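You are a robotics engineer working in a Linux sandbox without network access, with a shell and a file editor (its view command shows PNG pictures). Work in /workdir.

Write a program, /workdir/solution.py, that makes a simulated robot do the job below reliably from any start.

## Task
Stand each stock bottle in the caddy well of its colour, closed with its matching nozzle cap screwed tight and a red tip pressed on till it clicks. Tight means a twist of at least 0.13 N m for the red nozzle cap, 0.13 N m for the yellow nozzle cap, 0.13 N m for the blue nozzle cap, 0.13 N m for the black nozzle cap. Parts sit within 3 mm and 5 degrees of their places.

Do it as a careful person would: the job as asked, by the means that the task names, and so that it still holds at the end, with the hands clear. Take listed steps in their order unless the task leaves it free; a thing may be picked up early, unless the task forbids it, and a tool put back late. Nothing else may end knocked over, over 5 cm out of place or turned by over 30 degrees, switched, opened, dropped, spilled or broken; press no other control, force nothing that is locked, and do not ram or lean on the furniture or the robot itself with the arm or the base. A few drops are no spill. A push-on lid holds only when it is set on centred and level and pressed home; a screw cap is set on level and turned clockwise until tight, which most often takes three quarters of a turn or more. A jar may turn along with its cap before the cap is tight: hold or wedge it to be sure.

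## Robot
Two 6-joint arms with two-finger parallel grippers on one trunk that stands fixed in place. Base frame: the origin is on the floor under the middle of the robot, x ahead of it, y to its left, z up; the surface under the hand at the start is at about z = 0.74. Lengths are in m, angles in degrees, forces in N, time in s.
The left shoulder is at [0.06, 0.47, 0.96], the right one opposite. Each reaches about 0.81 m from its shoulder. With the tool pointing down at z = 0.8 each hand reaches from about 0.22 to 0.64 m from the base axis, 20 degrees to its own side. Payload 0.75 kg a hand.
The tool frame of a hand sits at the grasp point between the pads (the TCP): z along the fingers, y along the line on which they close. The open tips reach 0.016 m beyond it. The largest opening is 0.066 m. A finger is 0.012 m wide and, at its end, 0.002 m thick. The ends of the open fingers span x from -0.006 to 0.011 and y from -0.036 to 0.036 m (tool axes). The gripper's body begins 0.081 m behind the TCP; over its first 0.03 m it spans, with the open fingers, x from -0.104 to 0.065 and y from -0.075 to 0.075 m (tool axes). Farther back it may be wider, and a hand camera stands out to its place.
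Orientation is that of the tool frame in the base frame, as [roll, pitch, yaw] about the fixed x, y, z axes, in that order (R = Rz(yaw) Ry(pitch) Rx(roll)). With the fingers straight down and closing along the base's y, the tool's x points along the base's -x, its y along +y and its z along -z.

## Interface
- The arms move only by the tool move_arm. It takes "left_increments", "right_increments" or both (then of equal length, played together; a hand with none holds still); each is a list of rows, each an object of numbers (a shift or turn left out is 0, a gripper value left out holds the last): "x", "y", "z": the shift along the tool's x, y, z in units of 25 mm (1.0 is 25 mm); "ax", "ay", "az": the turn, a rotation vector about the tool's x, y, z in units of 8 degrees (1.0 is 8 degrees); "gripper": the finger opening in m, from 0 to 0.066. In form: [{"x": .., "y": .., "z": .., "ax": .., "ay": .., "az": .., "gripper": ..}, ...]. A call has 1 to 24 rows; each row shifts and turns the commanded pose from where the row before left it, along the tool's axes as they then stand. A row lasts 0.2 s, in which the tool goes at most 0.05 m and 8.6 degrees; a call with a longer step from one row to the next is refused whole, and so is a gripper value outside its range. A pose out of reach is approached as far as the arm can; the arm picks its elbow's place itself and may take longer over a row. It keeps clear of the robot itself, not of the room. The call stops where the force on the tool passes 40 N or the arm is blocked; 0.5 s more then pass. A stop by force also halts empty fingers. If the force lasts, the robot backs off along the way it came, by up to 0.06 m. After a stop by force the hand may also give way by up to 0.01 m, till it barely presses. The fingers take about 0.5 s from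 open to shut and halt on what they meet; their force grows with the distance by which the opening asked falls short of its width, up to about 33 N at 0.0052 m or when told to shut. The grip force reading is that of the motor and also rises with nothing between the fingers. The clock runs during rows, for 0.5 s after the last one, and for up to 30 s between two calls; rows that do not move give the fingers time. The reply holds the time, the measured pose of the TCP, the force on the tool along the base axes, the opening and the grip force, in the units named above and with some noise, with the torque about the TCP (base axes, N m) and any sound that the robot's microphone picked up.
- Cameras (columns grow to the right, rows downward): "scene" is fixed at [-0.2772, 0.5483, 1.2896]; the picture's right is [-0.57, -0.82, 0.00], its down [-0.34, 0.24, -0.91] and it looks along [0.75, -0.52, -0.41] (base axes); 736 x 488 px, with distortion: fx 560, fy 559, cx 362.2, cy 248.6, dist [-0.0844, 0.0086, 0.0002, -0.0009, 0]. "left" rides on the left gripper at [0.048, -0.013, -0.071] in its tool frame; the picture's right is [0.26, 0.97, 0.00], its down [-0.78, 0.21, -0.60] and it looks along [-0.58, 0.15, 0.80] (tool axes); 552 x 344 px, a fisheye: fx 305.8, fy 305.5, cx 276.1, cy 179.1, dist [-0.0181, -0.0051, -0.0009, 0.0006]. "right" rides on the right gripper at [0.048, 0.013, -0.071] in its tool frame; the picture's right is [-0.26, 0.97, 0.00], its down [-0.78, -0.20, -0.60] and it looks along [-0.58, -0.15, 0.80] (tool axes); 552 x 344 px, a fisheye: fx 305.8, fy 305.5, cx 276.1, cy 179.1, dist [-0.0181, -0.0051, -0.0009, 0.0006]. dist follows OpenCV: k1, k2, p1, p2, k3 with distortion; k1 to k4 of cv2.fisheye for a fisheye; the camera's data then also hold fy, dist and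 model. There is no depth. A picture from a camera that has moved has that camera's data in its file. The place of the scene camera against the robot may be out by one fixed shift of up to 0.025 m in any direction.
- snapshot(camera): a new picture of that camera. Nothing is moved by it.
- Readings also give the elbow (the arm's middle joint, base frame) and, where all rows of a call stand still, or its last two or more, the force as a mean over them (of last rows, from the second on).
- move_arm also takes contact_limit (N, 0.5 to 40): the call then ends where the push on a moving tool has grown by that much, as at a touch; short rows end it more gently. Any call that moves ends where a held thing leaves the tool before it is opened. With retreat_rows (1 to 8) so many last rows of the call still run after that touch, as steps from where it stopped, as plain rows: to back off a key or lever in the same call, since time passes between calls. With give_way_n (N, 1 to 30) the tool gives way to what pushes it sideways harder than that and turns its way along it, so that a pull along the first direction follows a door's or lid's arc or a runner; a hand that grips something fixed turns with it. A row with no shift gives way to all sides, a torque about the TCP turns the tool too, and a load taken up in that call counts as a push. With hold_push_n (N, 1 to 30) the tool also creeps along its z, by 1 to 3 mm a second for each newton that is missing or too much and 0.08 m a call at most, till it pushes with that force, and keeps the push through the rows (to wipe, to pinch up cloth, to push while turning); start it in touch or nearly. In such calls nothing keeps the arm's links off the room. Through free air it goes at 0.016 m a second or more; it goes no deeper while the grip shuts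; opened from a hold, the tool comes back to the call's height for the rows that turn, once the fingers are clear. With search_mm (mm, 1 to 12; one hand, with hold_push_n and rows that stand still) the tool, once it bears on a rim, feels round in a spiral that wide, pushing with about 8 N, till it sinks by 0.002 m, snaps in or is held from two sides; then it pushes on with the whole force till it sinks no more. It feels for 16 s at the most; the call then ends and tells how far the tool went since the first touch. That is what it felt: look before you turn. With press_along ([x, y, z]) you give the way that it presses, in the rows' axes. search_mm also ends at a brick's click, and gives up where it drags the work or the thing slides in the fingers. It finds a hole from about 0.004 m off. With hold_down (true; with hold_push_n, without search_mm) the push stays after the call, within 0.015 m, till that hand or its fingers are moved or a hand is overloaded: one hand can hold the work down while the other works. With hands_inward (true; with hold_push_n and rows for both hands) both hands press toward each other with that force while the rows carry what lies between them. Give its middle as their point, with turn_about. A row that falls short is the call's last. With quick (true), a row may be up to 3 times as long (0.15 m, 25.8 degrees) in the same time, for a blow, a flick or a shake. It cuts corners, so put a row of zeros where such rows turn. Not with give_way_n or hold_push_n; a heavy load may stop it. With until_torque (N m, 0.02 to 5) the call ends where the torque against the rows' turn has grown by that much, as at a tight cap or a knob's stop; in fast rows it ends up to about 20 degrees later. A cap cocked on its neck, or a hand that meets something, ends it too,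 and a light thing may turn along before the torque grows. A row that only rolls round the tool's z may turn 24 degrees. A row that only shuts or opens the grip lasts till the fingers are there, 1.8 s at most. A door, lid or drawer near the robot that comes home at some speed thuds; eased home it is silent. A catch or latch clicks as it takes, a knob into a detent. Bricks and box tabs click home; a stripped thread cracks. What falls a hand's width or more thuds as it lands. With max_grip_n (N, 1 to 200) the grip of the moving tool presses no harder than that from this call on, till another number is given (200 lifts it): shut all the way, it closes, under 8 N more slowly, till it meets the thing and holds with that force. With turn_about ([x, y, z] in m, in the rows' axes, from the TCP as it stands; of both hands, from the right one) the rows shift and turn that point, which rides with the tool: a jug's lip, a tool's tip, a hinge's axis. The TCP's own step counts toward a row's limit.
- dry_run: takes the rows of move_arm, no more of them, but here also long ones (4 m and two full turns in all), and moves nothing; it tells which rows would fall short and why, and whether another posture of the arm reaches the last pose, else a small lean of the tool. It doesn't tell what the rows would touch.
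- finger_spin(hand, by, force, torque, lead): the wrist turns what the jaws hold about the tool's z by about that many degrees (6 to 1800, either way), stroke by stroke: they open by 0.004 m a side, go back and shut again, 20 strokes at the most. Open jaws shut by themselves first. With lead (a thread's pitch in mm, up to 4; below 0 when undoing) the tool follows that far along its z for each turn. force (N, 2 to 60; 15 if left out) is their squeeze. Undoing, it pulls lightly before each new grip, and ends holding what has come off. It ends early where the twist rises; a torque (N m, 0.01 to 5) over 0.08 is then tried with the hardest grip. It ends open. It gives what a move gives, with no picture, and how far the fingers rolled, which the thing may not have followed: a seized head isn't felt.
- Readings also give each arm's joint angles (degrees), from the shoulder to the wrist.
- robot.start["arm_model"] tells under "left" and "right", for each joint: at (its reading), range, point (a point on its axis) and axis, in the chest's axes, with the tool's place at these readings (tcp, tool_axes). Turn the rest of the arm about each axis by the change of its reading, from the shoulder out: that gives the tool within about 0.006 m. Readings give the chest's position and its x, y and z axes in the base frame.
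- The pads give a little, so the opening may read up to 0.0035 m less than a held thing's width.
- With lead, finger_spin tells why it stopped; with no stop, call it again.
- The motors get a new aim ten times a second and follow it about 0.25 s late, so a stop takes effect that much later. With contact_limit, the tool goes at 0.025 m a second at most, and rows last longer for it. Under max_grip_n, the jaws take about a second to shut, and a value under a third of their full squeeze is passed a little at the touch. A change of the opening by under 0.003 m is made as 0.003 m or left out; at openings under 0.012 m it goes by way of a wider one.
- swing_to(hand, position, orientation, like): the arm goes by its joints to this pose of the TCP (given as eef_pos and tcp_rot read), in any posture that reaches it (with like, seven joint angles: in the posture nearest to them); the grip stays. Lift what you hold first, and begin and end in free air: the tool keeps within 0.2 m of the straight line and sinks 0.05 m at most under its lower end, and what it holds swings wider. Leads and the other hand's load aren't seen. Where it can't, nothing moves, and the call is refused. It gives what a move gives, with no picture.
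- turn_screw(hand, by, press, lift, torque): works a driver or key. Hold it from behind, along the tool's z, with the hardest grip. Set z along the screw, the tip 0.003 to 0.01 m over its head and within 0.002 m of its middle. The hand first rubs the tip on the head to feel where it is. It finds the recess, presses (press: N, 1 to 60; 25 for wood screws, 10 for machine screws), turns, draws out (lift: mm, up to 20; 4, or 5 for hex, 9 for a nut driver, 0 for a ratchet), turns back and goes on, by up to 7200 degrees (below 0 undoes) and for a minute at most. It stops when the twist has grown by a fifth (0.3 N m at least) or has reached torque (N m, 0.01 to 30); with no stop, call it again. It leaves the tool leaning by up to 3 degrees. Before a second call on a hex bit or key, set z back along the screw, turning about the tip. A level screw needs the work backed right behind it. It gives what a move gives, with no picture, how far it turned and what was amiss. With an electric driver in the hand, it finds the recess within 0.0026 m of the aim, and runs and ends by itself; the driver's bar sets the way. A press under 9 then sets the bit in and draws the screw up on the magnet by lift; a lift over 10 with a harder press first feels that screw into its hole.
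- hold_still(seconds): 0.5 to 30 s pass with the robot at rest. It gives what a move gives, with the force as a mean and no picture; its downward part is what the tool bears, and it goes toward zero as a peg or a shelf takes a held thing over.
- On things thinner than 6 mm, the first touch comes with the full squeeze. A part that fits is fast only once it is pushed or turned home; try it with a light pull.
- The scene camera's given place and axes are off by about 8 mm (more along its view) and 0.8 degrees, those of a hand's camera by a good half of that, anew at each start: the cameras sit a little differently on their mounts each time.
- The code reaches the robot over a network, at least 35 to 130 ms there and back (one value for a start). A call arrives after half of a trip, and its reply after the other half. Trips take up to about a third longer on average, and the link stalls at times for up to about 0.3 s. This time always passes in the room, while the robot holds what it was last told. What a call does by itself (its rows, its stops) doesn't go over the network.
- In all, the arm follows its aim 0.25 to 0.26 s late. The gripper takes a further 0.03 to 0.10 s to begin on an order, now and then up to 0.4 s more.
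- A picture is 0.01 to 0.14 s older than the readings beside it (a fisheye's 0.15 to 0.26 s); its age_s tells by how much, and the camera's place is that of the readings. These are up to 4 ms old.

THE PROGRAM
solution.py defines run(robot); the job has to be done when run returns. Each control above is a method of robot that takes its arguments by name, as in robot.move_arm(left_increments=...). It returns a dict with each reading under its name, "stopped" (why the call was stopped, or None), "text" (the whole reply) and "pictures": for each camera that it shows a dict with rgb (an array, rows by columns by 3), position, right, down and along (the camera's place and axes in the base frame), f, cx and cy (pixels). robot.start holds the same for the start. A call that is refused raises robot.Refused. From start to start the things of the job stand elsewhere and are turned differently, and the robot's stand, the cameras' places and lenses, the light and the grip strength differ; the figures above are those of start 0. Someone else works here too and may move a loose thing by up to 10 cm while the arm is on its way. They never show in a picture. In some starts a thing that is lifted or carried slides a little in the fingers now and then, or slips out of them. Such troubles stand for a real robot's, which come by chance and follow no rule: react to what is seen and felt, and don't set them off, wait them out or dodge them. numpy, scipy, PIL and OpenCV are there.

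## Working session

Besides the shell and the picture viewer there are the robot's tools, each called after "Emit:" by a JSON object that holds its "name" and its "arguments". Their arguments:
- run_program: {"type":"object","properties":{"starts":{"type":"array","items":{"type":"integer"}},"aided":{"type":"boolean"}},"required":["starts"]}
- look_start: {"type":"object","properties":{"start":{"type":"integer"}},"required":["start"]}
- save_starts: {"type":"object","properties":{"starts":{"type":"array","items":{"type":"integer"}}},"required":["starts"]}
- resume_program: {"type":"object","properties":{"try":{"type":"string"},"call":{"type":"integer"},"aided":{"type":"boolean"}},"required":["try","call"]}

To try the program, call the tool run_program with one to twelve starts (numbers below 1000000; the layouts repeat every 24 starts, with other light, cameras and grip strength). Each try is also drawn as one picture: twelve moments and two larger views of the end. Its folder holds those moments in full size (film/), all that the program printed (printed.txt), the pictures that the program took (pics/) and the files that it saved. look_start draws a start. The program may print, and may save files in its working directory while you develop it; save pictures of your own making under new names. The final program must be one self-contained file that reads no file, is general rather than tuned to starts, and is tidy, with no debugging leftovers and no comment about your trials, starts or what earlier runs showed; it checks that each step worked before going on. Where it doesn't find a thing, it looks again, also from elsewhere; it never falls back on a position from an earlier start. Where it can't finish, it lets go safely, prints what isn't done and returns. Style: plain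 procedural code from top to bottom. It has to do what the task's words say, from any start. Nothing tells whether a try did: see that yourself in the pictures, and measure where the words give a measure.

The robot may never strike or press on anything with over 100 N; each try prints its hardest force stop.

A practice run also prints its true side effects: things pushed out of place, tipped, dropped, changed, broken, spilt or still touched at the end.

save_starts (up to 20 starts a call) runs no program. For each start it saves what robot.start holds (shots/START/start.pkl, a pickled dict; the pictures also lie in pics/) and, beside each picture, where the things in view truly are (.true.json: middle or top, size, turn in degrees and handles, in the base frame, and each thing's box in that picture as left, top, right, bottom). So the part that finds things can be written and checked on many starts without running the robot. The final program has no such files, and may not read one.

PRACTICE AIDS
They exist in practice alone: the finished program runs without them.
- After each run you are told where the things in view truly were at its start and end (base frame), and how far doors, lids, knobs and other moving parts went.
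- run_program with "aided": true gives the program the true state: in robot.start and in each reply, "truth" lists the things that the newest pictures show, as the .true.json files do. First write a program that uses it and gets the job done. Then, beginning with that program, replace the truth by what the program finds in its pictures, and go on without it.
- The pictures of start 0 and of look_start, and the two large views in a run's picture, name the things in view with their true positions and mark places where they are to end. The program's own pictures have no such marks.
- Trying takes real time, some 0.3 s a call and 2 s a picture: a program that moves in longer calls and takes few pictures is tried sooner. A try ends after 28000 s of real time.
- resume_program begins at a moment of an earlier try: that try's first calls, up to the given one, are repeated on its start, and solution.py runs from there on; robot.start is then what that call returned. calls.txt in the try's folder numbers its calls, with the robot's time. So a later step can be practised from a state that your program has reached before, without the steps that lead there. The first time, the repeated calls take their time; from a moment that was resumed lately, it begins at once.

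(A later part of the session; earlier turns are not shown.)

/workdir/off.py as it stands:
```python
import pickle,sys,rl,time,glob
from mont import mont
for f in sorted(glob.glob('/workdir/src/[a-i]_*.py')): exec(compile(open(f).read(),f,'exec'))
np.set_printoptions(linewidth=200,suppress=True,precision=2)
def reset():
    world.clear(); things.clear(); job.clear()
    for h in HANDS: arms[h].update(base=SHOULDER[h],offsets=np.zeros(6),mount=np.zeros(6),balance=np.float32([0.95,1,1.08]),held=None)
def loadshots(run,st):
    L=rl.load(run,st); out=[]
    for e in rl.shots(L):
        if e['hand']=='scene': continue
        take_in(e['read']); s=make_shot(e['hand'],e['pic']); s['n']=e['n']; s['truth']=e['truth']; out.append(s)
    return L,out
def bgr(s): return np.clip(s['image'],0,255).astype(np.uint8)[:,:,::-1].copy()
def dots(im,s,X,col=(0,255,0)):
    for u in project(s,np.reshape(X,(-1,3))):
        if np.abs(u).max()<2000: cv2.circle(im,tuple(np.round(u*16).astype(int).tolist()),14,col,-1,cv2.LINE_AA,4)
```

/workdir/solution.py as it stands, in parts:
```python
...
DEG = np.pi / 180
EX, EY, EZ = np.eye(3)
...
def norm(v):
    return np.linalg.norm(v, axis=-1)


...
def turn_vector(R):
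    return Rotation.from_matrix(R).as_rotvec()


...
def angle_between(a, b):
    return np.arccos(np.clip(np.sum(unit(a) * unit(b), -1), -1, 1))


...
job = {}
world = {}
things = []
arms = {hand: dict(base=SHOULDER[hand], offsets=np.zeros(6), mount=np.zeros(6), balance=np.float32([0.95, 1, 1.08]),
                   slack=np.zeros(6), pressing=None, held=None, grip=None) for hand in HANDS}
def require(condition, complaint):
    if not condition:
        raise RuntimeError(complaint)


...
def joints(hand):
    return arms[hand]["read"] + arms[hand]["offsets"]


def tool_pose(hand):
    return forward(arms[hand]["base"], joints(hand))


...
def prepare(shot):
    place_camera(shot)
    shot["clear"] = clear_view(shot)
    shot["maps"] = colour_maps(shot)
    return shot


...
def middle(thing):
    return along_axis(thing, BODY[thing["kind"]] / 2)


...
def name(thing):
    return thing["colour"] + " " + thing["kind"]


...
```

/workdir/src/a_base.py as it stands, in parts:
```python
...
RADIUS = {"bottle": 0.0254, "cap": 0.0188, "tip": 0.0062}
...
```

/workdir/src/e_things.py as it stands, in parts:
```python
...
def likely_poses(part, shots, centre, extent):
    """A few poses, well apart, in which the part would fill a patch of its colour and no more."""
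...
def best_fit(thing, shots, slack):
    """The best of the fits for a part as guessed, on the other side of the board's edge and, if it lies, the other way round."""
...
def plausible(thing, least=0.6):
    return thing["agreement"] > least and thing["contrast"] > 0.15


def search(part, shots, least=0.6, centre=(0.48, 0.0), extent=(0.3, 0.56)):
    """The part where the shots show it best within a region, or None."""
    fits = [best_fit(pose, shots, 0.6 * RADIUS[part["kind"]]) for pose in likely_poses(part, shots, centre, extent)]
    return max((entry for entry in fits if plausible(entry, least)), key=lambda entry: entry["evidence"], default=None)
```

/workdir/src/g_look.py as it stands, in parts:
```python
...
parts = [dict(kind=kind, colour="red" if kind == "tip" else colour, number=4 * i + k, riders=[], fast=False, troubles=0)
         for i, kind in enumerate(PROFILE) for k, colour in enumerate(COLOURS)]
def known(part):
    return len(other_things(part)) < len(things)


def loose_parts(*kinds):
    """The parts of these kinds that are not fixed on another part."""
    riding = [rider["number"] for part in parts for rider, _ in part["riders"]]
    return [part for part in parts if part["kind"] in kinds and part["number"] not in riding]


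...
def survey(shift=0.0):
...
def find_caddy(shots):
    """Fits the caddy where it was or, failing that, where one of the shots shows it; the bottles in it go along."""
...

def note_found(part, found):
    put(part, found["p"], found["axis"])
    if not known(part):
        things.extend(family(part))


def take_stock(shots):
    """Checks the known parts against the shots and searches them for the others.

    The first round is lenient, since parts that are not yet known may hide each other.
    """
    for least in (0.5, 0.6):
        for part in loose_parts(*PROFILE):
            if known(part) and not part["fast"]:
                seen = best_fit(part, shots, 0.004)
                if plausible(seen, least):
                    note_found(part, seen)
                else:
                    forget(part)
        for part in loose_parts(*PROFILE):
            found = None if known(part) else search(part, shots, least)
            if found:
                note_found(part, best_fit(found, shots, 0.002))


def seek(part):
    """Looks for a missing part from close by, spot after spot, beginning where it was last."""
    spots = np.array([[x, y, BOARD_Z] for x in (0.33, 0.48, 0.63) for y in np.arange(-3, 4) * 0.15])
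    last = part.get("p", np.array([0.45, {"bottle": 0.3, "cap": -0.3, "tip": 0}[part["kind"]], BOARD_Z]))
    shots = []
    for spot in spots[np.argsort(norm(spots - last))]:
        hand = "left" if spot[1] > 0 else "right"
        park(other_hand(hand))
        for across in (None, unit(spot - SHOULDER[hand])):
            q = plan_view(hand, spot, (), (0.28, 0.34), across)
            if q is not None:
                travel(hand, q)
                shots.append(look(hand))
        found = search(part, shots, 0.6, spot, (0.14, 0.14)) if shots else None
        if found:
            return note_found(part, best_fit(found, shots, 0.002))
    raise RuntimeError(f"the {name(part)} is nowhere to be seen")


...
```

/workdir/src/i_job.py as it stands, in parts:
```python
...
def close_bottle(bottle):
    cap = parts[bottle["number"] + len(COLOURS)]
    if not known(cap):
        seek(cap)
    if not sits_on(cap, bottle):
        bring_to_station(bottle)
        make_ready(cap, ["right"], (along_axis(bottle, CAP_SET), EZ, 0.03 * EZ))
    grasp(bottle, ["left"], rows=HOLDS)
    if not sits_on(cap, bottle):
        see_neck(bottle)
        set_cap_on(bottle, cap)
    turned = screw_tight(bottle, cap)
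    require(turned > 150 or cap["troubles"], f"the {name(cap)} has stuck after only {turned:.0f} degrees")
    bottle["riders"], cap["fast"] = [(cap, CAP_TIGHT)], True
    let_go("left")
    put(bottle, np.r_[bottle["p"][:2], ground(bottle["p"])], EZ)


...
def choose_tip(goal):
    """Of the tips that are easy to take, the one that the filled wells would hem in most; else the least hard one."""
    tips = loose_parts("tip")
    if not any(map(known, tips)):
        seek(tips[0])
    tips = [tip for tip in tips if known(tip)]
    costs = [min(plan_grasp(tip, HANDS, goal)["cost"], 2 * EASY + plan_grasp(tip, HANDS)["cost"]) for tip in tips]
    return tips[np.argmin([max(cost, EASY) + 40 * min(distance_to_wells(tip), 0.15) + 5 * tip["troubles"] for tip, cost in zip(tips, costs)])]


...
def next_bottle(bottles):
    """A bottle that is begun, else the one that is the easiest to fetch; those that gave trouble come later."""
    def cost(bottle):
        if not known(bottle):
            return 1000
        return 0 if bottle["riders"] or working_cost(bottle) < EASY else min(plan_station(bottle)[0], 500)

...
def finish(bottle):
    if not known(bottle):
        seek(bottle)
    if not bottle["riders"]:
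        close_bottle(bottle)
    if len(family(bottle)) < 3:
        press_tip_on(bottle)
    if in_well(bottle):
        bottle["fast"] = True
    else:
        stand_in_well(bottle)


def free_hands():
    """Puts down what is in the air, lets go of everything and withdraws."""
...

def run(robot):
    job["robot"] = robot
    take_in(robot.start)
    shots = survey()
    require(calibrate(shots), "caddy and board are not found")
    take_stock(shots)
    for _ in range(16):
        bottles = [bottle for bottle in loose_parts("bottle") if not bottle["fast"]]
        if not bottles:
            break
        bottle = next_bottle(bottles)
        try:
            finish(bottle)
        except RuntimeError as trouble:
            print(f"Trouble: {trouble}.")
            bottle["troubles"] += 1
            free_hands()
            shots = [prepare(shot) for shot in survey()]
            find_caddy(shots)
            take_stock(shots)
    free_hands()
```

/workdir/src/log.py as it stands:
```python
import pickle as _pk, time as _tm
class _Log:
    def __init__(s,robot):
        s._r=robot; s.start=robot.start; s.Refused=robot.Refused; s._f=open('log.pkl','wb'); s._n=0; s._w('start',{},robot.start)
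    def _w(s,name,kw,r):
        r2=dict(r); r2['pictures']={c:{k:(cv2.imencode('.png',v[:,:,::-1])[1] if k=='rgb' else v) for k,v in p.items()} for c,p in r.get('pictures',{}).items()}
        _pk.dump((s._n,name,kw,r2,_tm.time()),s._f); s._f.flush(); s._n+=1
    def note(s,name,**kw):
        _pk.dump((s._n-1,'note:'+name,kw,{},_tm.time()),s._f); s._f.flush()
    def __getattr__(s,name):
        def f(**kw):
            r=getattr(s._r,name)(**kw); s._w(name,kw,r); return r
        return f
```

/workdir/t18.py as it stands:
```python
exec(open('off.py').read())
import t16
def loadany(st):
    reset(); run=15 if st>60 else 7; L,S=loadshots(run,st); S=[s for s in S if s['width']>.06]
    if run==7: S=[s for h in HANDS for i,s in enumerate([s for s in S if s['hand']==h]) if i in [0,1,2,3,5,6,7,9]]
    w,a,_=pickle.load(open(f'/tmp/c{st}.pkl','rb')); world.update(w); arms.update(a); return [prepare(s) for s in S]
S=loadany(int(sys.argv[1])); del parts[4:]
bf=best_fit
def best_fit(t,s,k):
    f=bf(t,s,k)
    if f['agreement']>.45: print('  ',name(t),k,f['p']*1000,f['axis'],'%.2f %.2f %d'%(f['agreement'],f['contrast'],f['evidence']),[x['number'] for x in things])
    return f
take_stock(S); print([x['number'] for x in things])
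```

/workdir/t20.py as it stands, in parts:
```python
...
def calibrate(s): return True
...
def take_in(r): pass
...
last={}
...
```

```bash
cd /workdir && export OMP_NUM_THREADS=1 && python3 - <<'E'
s=open('src/e_things.py').read()
a=s.index('def search(')
s=s[:a]+'''def search(part, shots, centres, extent, least=0.6):
    """The part where the shots show it best within regions round these centres, or None."""
    fits = [best_fit(pose, shots, 0.6 * RADIUS[part["kind"]]) for centre in centres for pose in likely_poses(part, shots, centre, extent)]
    found = max((entry for entry in fits if plausible(entry, least)), key=lambda entry: entry["evidence"], default=None)
    return found and best_fit(found, shots, 0.002)
'''
open('src/e_things.py','w').write(s)
s=open('src/g_look.py').read()
s=s.replace("    for least in (0.5, 0.6):\n","    for least, strips in ((0.5, 1), (0.6, 4)):\n        centres = [(0.48, ((k + 0.5) / strips - 0.5) * 1.12) for k in range(strips)]\n")
s=s.replace("search(part, shots, least)","search(part, shots, centres, (0.3, 0.56 / strips), least)")
s=s.replace("search(part, shots, 0.6, spot, (0.14, 0.14))","search(part, shots, [spot], (0.14, 0.14))")
s=s.replace("note_found(part, best_fit(found, shots, 0.002))","note_found(part, found)")
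s=s.replace("    The first round is lenient, since parts that are not yet known may hide each other.\n","    The first round is lenient, since parts that are not yet known may hide each other; the second goes strip by strip.\n")
open('src/g_look.py','w').write(s)
E
sed -i 's/^    if f\[.agreement.\]>.45/    if 0/' t18.py; python3 t18.py 52; python3 t16.py 52 59 49 > /tmp/o1 & timeout 550 python3 t20.py 49 50 51 52 53 54 > /tmp/o2 2>&1; wait; cat /tmp/o1 /tmp/o2
```

```text
[0, 1, 3, 2]
52 35s 
59 29s blac [5 2 0] t11/19 a0.80 c0.84 e229
49 34s MISSING black bottle | bluc [4 1 3] t13/15 a0.71 c0.84 e125 !!
Trouble: there is no way to bring the red bottle between the hands.
Trouble: there is no way to bring the red bottle between the hands.
Trouble: there is no way to bring the red bottle between the hands.
Trouble: there is no way to bring the yellow bottle between the hands.
Trouble: there is no way to bring the yellow bottle between the hands.
Trouble: there is no way to bring the yellow bottle between the hands.
Trouble: there is no way to bring the blue bottle between the hands.
Trouble: there is no way to bring the blue bottle between the hands.
Trouble: there is no way to bring the blue bottle between the hands.
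Trouble: there is no way to bring the red bottle between the hands.
Trouble: there is no way to bring the red bottle between the hands.
Trouble: there is no way to bring the red bottle between the hands.
Trouble: there is no way to bring the yellow bottle between the hands.
Trouble: there is no way to bring the yellow bottle between the hands.
Trouble: there is no way to bring the yellow bottle between the hands.
Trouble: there is no way to bring the blue bottle between the hands.
49 L1 done 0 sim 0 cpu 0 {'plan_station': 0} 
    
50 L2 done 12 sim 922 cpu 45 {'plan_grasp': 28, 'plan_station': 12, 'find_way': 14, 'looks': 60, 'plan_view': 2} 
    blab:L130/-20=0 @315,-64 blab:L90/-85=1 c:R8/0=1 t:L11/-85=7 blab:R130/-20=0 
    redb:L130/-20=0 @315,-64 redb:L90/-85=1 c:R8/0=1 t:L11/100=6 redb:L130/-20=0 
    blub:L130/-20=0 @315,-64 blub:L90/-85=1 c:R8/0=1 t:L11/-100=11 blub:L130/-40=1 
    yelb:L70/-70=1 @315,-64 yelb:L90/-85=1 c:R8/40=5 t:R11/-66=3 yelb:L130/20=1
51 L3 done 12 sim 915 cpu 43 {'plan_grasp': 33, 'plan_station': 14, 'find_way': 7, 'looks': 60, 'plan_view': 2} 
    blab:L130/-20=0 @315,-94 blab:L90/-85=1 c:R8/0=1 t:R11/-100=7 blab:R130/-20=0 
    yelb:L130/-20=0 @315,-94 yelb:L90/-85=1 c:R8/0=1 t:L11/-75=4 yelb:L130/-40=0 
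    redb:L130/-20=0 @315,-94 redb:L90/-85=1 c:R8/0=1 t:L11/-75=3 redb:L130/-20=0 
    blub:L130/-20=0 @315,-94 blub:L90/-85=1 c:R8/20=5 t:L11/85=6 blub:R130/20=1
52 L4 done 12 sim 920 cpu 50 {'plan_grasp': 30, 'plan_station': 13, 'find_way': 18, 'looks': 60, 'plan_view': 2} 
    blub:L130/-20=0 @315,-79 blub:L90/-85=1 c:R8/0=1 t:L11/-100=5 blub:R130/-20=0 
    yelb:L130/-20=0 @315,-79 yelb:L90/-85=1 c:R8/0=1 t:L11/-75=6 yelb:L130/-20=0 
    blab:L130/-20=0 @315,-79 blab:L90/-85=1 c:R8/0=3 t:L11/-85=5 blab:R130/-20=0 
    redb:L110/-105=6 @315,-64 redb:L90/-85=1 c:R8/0=1 t:R11/-66=3 redb:L130/-20=0
53 L5 done 12 sim 908 cpu 44 {'plan_grasp': 29, 'plan_station': 13, 'find_way': 13, 'looks': 60, 'plan_view': 2} 
    blub:L130/-20=0 @315,-49 blub:L90/-85=1 c:R8/0=1 t:L11/85=8 blub:R130/-20=0 
    redb:L130/-20=0 @315,-49 redb:L90/-85=1 c:R8/0=1 t:L11/-100=9 redb:L130/-20=0 
    blab:L130/-20=0 @315,-34 blab:L90/-85=1 c:R8/0=2 t:L11/-85=3 blab:R130/-20=0 
    yelb:L130/-20=0 @315,-34 yelb:L90/-85=1 c:R8/0=1 t:R11/-75=3 yelb:L130/20=1
54 L6 done 12 sim 931 cpu 44 {'plan_grasp': 34, 'plan_station': 18, 'find_way': 8, 'looks': 60, 'plan_view': 2} 
    blub:L130/-20=0 @345,-79 blub:L90/-85=0 c:R8/0=1 t:L11/-100=6 blub:R130/-40=1 
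    yelb:L130/-20=0 @345,-79 yelb:L90/-85=0 c:R8/0=1 t:L11/75=4 yelb:R130/-20=1 
    redb:L130/-20=0 @345,-79 redb:L90/-85=0 c:R8/0=1 t:L11/-66=3 redb:R130/-20=1 
    blab:L130/-20=0 @345,-64 blab:L90/-85=0 c:R8/40=6 t:R11/58=6 blab:L130/-40=1
```

```bash
cd /workdir && export OMP_NUM_THREADS=1 && python3 - <<'E'
s=open('src/i_job.py').read()
a=s.index('def run(robot)')
s=s[:a]+'''def get_bearings():
    """Surveys the table, from other places too if need be, until the arms agree on where caddy and board are."""
    shots = []
    for shift in (0.0, 0.03, -0.02):
        world.clear()
        shots += survey(shift)
        if calibrate(shots):
            return take_stock(shots)
    raise RuntimeError("caddy and board are not found")


def find_bottles():
    for bottle in loose_parts("bottle"):
        if not known(bottle) and bottle["number"] not in job["gone"] and not seek(bottle):
            job["gone"].append(bottle["number"])


def open_bottles():
    return [bottle for bottle in loose_parts("bottle") if known(bottle) and not bottle["fast"] and bottle["troubles"] < 6]


def work():
    upset = False
    for _ in range(24):
        bottle = None
        try:
            if upset:
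                free_hands()
                shots = [prepare(shot) for shot in survey()]
                find_caddy(shots)
                take_stock(shots)
            upset = False
            find_bottles()
            if not open_bottles():
                return
            bottle = next_bottle(open_bottles())
            finish(bottle)
        except RuntimeError as trouble:
            print(f"Trouble: {trouble}.")
            upset = True
            if bottle:
                bottle["troubles"] += 1


def run(robot):
    job.update(robot=robot, gone=[])
    take_in(robot.start)
    for step in (lambda: (get_bearings(), work()), free_hands):
        try:
            step()
        except (RuntimeError, robot.Refused) as trouble:
            print(f"Given up: {trouble}.")
    for bottle in loose_parts("bottle"):
        if not bottle["fast"]:
            print(f"Not done: the {name(bottle)}.")
'''
s=s.replace('''    if not known(bottle):
        seek(bottle)
    if not bottle["riders"]''','''    if not bottle["riders"]''')
s=s.replace('''    if not known(cap):
        seek(cap)
''','''    require(known(cap) or seek(cap), f"the {name(cap)} is nowhere to be seen")
''')
s=s.replace('''    if not any(map(known, tips)):
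        seek(tips[0])
''','''    require(any(map(known, tips)) or seek(tips[0]), "no tip is to be seen")
''')
s=s.replace('''        if not known(bottle):
            return 1000
''','')
open('src/i_job.py','w').write(s)
s=open('src/g_look.py').read()
s=s.replace('''            return note_found(part, found)
    raise RuntimeError(f"the {name(part)} is nowhere to be seen")''','''            note_found(part, found)
            return True
    return False''')
s=s.replace("spot after spot, beginning where it was last.","spot after spot, beginning where it was last. Tells whether it is found.")
open('src/g_look.py','w').write(s)
E
cat > exp/dbg.py <<'E'
# ---- development wrapper: logs state and fits
import copy as _cp, base64 as _b64, zlib as _z, traceback as _tb
np.set_printoptions(linewidth=200,suppress=True,precision=1)
_G=globals(); _depth=[0]; _tr=open('trace.txt','w')
def _state(): return _pk.dumps((parts,things,arms,world,job.get('gone')))
def _say(*a): print('%d %.0f'%(job['robot']._n-1,job['reply']['t']),'.'*_depth[0],*a,file=_tr,flush=True)
def _short(x):
    if isinstance(x,dict) and 'kind' in x: return name(x)+str(x['number'])
    if isinstance(x,str): return x
    return ''
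def _wrap(n,after=None,state=True):
    f=_G[n]
    def g(*a,**k):
        if state: job['robot'].note('state',fn=n,state=_state()); _say(n,*[s for s in map(_short,a) if s]); _depth[0]+=1
        try: r=f(*a,**k)
        except RuntimeError as e:
            if not hasattr(e,'told'): e.told=1; _say('!!',e)
            raise
        finally: _depth[0]-=state
        if after: after(r,*a,**k)
        return r
    _G[n]=g
def _fit(r,t,views,spread,frame=np.eye(3),slack=.005):
    if _quiet[0]: return
    job['robot'].note('fit',before={k:t[k] for k in('kind','colour','number','p','axis')},after={k:v for k,v in r.items() if k!='riders'},shots=[s.get('n') for s,_ in views],ats=[s['at'] for s,_ in views],spread=spread,frame=frame,state=_state())
    _say(' fit',name(t),[s.get('n') for s,_ in views],'d',(middle(r)-middle(t))@frame*1000,'%.1f'%(angle_between(r['axis'],t['axis'])/DEG),'m%.2f a%.2f c%.2f'%(r['match'],r['agreement'],r['contrast']))
_quiet=[0]
def _hush(n):
    f=_G[n]
    def g(*a,**k):
        _quiet[0]+=1
        try: return f(*a,**k)
        finally: _quiet[0]-=1
    _G[n]=g
_wrap('fit',_fit,False); _hush('take_stock'); _hush('search')
_wrap('take_shot',lambda r,h:r.update(n=job['robot']._n-1),False)
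_plan={}
_wrap('plan_grasp',lambda r,*a,**k:_plan.update(r),False)
def _F(h): r=job['reply']; return 'F%s o%.1f %s %s'%(np.array(r[h+'_contact_force']),r[h+'_opening']*1000,r['stopped'] or '',r.get('heard',''))
_wrap('shut_on',lambda r,h,t,o:_say(' shut',h,_plan['grasp'][:4]*[1000,1,1000,1000],'cost %.1f'%_plan['cost'],'e',(tool_pose(h)[0]-_plan['p'])*1000,_F(h),job['reply'][h+'_gripper_force']),False)
_wrap('bear_down',lambda r,h,p,R,ax,d,f:_say(' bear',f,'e',(tool_pose(h)[0]-p)*1000,'%.1f'%(norm(turn_vector(tool_pose(h)[1]@R.T))/DEG),_F(h)),False)
_wrap('come_near',lambda r,h,p,R,w:_say(' near e',(tool_pose(h)[0]-p-w)*1000,'%.1f'%(norm(turn_vector(tool_pose(h)[1]@R.T))/DEG),_F(h)),False)
_wrap('spin_cap',lambda r,b,a,l,f,**k:_say(' spin %.0f..%.0f at %.0f'%(a,l,joints('right')[5]/DEG),'T',job['reply']['right_torque'][2],'e',(tool_pose('right')[0]-r-.018*EZ)*1000,_F('right')),False)
_wrap('twist',lambda r:_say(' twist %.2f'%r),False)
_wrap('fit_caddy',lambda r,s,*a:_say(' caddy',[x.get('n') for x in s],(r[0][0]-world['caddy'][0])*1000,'%.2f'%r[1]),False)
_wrap('take_stock',lambda r,s:_say(' stock missing',[name(p) for p in parts if not known(p)]))
_wrap('screw_tight',lambda r,*a:_say(' turned %.0f'%r))
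for _n in 'survey seek close_bottle bring_to_station grasp set_down see_neck set_cap_on press_tip_on side_shot stand_in_well lay_aside lay_handier free_hands let_go work'.split(): _wrap(_n)
_run=run
def run(robot):
    robot=_Log(robot)
    try:
        if 'RESUME' not in _G: _run(robot)
        else:
            a,b,c,d,e=_pk.loads(_z.decompress(_b64.b64decode(RESUME))); parts[:]=a; things[:]=b; arms.update(c); world.update(d); job.update(robot=robot,gone=e); take_in(robot.start)
            try: resumed()
            except RuntimeError as t: print('Trouble',t)
    except Exception: print(_tb.format_exc()[-900:])
    job['robot'].note('state',fn='end',state=_state()); print('END t=%.0f'%job['reply']['t'],sum(p['fast'] for p in parts),'of 12')
E
cat > mk.sh <<'E'
#!/bin/bash
# ./mk.sh [extra files]: development build
cd /workdir; cat src/[a-i]_*.py src/log.py exp/dbg.py "$@" > solution.py; python3 -c "import ast;ast.parse(open('solution.py').read())"
E
./mk.sh
python3 -m pyflakes solution.py 2>&1 | head
```

```text
python3.13: No module named pyflakes
```

Emit:
{"name": "run_program", "arguments": {"starts": [101,98,111,96], "aided": true}}

```text
start 101: the program ran to its end; ended at 237 s after 115 calls; force stops 0; side effects: sb blue is still touched; sb blue cap is still touched; picture: runs/016_start101/film.png
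truly, at the start (base frame, m): bottle caddy middle [0.493, -0.015, 0.773], turned -90.0 degrees; red stock bottle middle [0.549, 0.265, 0.83], turned -10.0 degrees; yellow stock bottle middle [0.415, 0.301, 0.83], turned 61.0 degrees; blue stock bottle middle [0.505, 0.189, 0.83], turned -86.0 degrees; black stock bottle middle [0.371, 0.228, 0.83], turned 90.0 degrees; red nozzle cap middle [0.396, -0.303, 0.766], turned 18.0 degrees; red nozzle tip middle [0.416, 0.111, 0.755], turned 74.0 degrees; yellow nozzle cap middle [0.46, -0.303, 0.766], turned 119.0 degrees; red nozzle tip middle [0.369, 0.004, 0.755], turned -30.0 degrees; blue nozzle cap middle [0.314, -0.257, 0.757], turned 159.0 degrees; red nozzle tip middle [0.366, 0.101, 0.755], turned -65.0 degrees; black nozzle cap middle [0.541, -0.232, 0.766], turned -41.0 degrees; red nozzle tip middle [0.334, -0.12, 0.746], turned 175.0 degrees; grey work board middle [0.455, -0.015, 0.744], turned -90.0 degrees; stock leaflet middle [0.732, 0.041, 0.873], turned -84.0 degrees
truly, at the end (base frame, m): bottle caddy middle [0.493, -0.015, 0.773], turned -90.0 degrees; red stock bottle middle [0.549, 0.265, 0.83], turned -10.0 degrees; yellow stock bottle middle [0.415, 0.301, 0.83], turned 61.0 degrees; blue stock bottle middle [0.311, -0.048, 0.821], turned -137.0 degrees; black stock bottle middle [0.371, 0.228, 0.83], turned 90.0 degrees; red nozzle cap middle [0.396, -0.303, 0.766], turned 18.0 degrees; red nozzle tip middle [0.418, 0.111, 0.755], turned -6.0 degrees; yellow nozzle cap middle [0.46, -0.303, 0.766], turned 119.0 degrees; red nozzle tip middle [0.37, 0.006, 0.755], turned 50.0 degrees; blue nozzle cap middle [0.313, -0.047, 0.918], turned -150.0 degrees; red nozzle tip middle [0.368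, 0.102, 0.755], turned 16.0 degrees; black nozzle cap middle [0.541, -0.232, 0.766], turned -41.0 degrees; red nozzle tip middle [0.334, -0.12, 0.746], turned 175.0 degrees; grey work board middle [0.455, -0.015, 0.744], turned -90.0 degrees; stock leaflet middle [0.732, 0.041, 0.873], turned -84.0 degrees
Trouble: the blue cap does not go over the neck.
Trouble: there is no place to put the blue cap down.
Trouble: there is no place to put the blue cap down.
Trouble: there is no place to put the blue cap down.
Trouble: there is no place to put the blue cap down.
Trouble: there is no place to put the blue cap down.
Trouble: there is no place to put the blue cap down.
Trouble: there is no place to put the blue cap down.
Trouble: there is no place to put the blue cap down.
Trouble: there is no place to put the blue cap down.
Trouble: there is no place to put the blue cap down.
Trouble: there is no place to put the blue cap down.
Trouble: there is no place to put the blue cap down.
Trouble: there is no place to put the blue cap down.
Trouble: there is no place to put the blue cap down.
Trouble: there is no place to put the blue cap down.
Trouble: there is no place to put the blue cap down.
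Trouble: there is no place to put the blue cap down.
Trouble: there is no place to put the blue cap down.
Trouble: there is no place to put the blue cap down.
Trouble: there is no place to put the blue cap down.
Trouble: there is no place to put the blue cap down.
Trouble: there is no place to put the blue cap down.
Trouble: there is no place to put the blue cap down.
Given up: there is no place to put the blue cap down.
Not done: the red bottle.
Not done: the yellow bottle.
Not done: the blue bottle.
Not done: the black bottle.
END t=237 0 of 12

start 98: the program ran to its end; ended at 1272 s after 726 calls; force stops 0; side effects: none; picture: runs/016_start98/film.png
truly, at the start (base frame, m): bottle caddy middle [0.493, -0.015, 0.773], turned -90.0 degrees; red stock bottle middle [0.512, 0.295, 0.83], turned 15.0 degrees; yellow stock bottle middle [0.407, 0.408, 0.765], turned 2.0 degrees; blue stock bottle middle [0.505, 0.189, 0.83], turned -86.0 degrees; black stock bottle middle [0.361, 0.15, 0.83], turned -83.0 degrees; red nozzle cap middle [0.319, -0.314, 0.757], turned 78.0 degrees; red nozzle tip middle [0.415, 0.108, 0.755], turned -46.0 degrees; yellow nozzle cap middle [0.565, -0.266, 0.763], turned -26.0 degrees; red nozzle tip middle [0.422, 0.069, 0.755], turned 12.0 degrees; blue nozzle cap middle [0.378, -0.218, 0.766], turned 11.0 degrees; red nozzle tip middle [0.428, -0.022, 0.755], turned -36.0 degrees; black nozzle cap middle [0.443, -0.233, 0.766], turned -57.0 degrees; red nozzle tip middle [0.374, -0.149, 0.755], turned 1.0 degrees; grey work board middle [0.455, -0.015, 0.744], turned -90.0 degrees
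truly, at the end (base frame, m): bottle caddy middle [0.493, -0.015, 0.773], turned -90.0 degrees; red stock bottle middle [0.501, 0.097, 0.838], turned -24.0 degrees; yellow stock bottle middle [0.502, 0.022, 0.838], turned -51.0 degrees; blue stock bottle middle [0.5, -0.054, 0.838], turned -60.0 degrees; black stock bottle middle [0.501, -0.128, 0.838], turned -117.0 degrees; red nozzle cap middle [0.501, 0.097, 0.925], turned 27.0 degrees; red nozzle tip middle [0.501, 0.097, 0.938], turned 106.0 degrees; yellow nozzle cap middle [0.502, 0.022, 0.925], turned 42.0 degrees; red nozzle tip middle [0.501, -0.128, 0.938], turned 111.0 degrees; blue nozzle cap middle [0.5, -0.054, 0.925], turned -68.0 degrees; red nozzle tip middle [0.502, 0.022, 0.938], turned 164.0 degrees; black nozzle cap middle [0.501, -0.128, 0.925], turned -167.0 degrees; red nozzle tip middle [0.5, -0.054, 0.938], turned -91.0 degrees
END t=1272 12 of 12

start 111: the program ran to its end; ended at 1477 s after 842 calls; force stops 0; side effects: none; picture: runs/016_start111/film.png
truly, at the start (base frame, m): bottle caddy middle [0.493, -0.07, 0.773], turned -90.0 degrees; red stock bottle middle [0.507, 0.217, 0.83], turned -98.0 degrees; yellow stock bottle middle [0.423, 0.23, 0.83], turned -91.0 degrees; blue stock bottle middle [0.506, 0.134, 0.83], turned -86.0 degrees; black stock bottle middle [0.406, 0.135, 0.83], turned -80.0 degrees; red nozzle cap middle [0.339, -0.361, 0.762], turned -59.0 degrees; red nozzle tip middle [0.367, -0.084, 0.755], turned 30.0 degrees; yellow nozzle cap middle [0.501, -0.363, 0.766], turned 152.0 degrees; red nozzle tip middle [0.416, -0.06, 0.755], turned 75.0 degrees; blue nozzle cap middle [0.43, -0.323, 0.766], turned 90.0 degrees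; red nozzle tip middle [0.309, -0.047, 0.746], turned 124.0 degrees; black nozzle cap middle [0.551, -0.274, 0.766], turned 126.0 degrees; red nozzle tip middle [0.42, -0.204, 0.755], turned 52.0 degrees; grey work board middle [0.455, -0.07, 0.744], turned -90.0 degrees; stock leaflet middle [0.749, -0.094, 0.873], turned -92.0 degrees
truly, at the end (base frame, m): bottle caddy middle [0.493, -0.07, 0.773], turned -90.0 degrees; red stock bottle middle [0.503, 0.042, 0.838], turned -67.0 degrees; yellow stock bottle middle [0.501, -0.032, 0.838], turned 163.0 degrees; blue stock bottle middle [0.501, -0.106, 0.838], turned 4.0 degrees; black stock bottle middle [0.501, -0.183, 0.838], turned 151.0 degrees; red nozzle cap middle [0.503, 0.042, 0.925], turned -113.0 degrees; red nozzle tip middle [0.503, 0.042, 0.938], turned -68.0 degrees; yellow nozzle cap middle [0.501, -0.032, 0.925], turned 125.0 degrees; red nozzle tip middle [0.501, -0.032, 0.938], turned -82.0 degrees; blue nozzle cap middle [0.501, -0.106, 0.925], turned 125.0 degrees; red nozzle tip middle [0.501, -0.106, 0.938], turned -158.0 degrees; black nozzle cap middle [0.501, -0.183, 0.925], turned -84.0 degrees; red nozzle tip middle [0.501, -0.183, 0.938], turned -137.0 degrees
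Trouble: the tip does not go over the nozzle.
END t=1476 12 of 12

start 96: the program ran to its end; ended at 1521 s after 843 calls; force stops 0; side effects: none; picture: runs/016_start96/film.png
truly, at the start (base frame, m): bottle caddy middle [0.493, -0.015, 0.773], turned -90.0 degrees; red stock bottle middle [0.617, 0.413, 0.766], turned -27.0 degrees; yellow stock bottle middle [0.41, 0.289, 0.83], turned 9.0 degrees; blue stock bottle middle [0.48, 0.21, 0.83], turned 177.0 degrees; black stock bottle middle [0.359, 0.176, 0.83], turned 140.0 degrees; red nozzle cap middle [0.344, -0.271, 0.763], turned -27.0 degrees; red nozzle tip middle [0.356, 0.083, 0.755], turned -148.0 degrees; yellow nozzle cap middle [0.5, -0.295, 0.766], turned 90.0 degrees; red nozzle tip middle [0.383, 0.011, 0.755], turned 106.0 degrees; blue nozzle cap middle [0.423, -0.311, 0.766], turned -114.0 degrees; red nozzle tip middle [0.39, 0.117, 0.755], turned -36.0 degrees; black nozzle cap middle [0.543, -0.236, 0.766], turned -29.0 degrees; red nozzle tip middle [0.46, -0.202, 0.755], turned 52.0 degrees; grey work board middle [0.455, -0.015, 0.744], turned -90.0 degrees
truly, at the end (base frame, m): bottle caddy middle [0.493, -0.015, 0.773], turned -90.0 degrees; red stock bottle middle [0.5, 0.098, 0.838], turned -158.0 degrees; yellow stock bottle middle [0.501, 0.023, 0.838], turned -8.0 degrees; blue stock bottle middle [0.502, -0.052, 0.838], turned -71.0 degrees; black stock bottle middle [0.501, -0.129, 0.838], turned 94.0 degrees; red nozzle cap middle [0.5, 0.098, 0.925], turned -67.0 degrees; red nozzle tip middle [0.5, 0.098, 0.938], turned 126.0 degrees; yellow nozzle cap middle [0.501, 0.023, 0.925], turned 33.0 degrees; red nozzle tip middle [0.501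, 0.023, 0.938], turned 151.0 degrees; blue nozzle cap middle [0.502, -0.052, 0.925], turned -36.0 degrees; red nozzle tip middle [0.502, -0.052, 0.938], turned -74.0 degrees; black nozzle cap middle [0.501, -0.129, 0.925], turned 118.0 degrees; red nozzle tip middle [0.501, -0.129, 0.938], turned -175.0 degrees
Trouble: the red tip is not where it was.
Trouble: the left arm finds no free way.
END t=1521 12 of 12
```

```bash
cd /workdir; ls; ls runs | tail -20; wc -l src/*.py
```

```text
ana1.py
ana2.py
cal1.py
cal2.py
cal3.py
cam0.py
carve.py
dev.py
exp
fing.py
fit1.py
mk.sh
mont.py
off.py
pics
rl.py
runs
sh.py
shots
solution.py
src
start0
study1.pkl
study1.py
study2.py
t1.py
t10.py
t11.py
t12.py
t13.py
t14.py
t15.py
t16.py
t17.py
t18.py
t2.py
t20.py
t21.py
t3.py
t4.py
t5.py
t6.py
t7.py
t8.py
t9.py
truth.py
v
011_start53
012_start53
013_start53
014_start53
015_start73
015_start84
015_start85
015_start86
015_start87
015_start89
015_start90
015_start91
015_start92
015_start93
015_start94
015_start95
016_start101
016_start111
016_start96
016_start98
  181 src/a_base.py
  164 src/b_motion.py
  164 src/c_camera.py
  207 src/d_calib.py
  216 src/e_things.py
  239 src/f_plan.py
  151 src/g_look.py
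  158 src/h_handle.py
  332 src/i_job.py
   44 src/kin0.py
   13 src/log.py
  160 src/old_a_base.py
 2029 total
```

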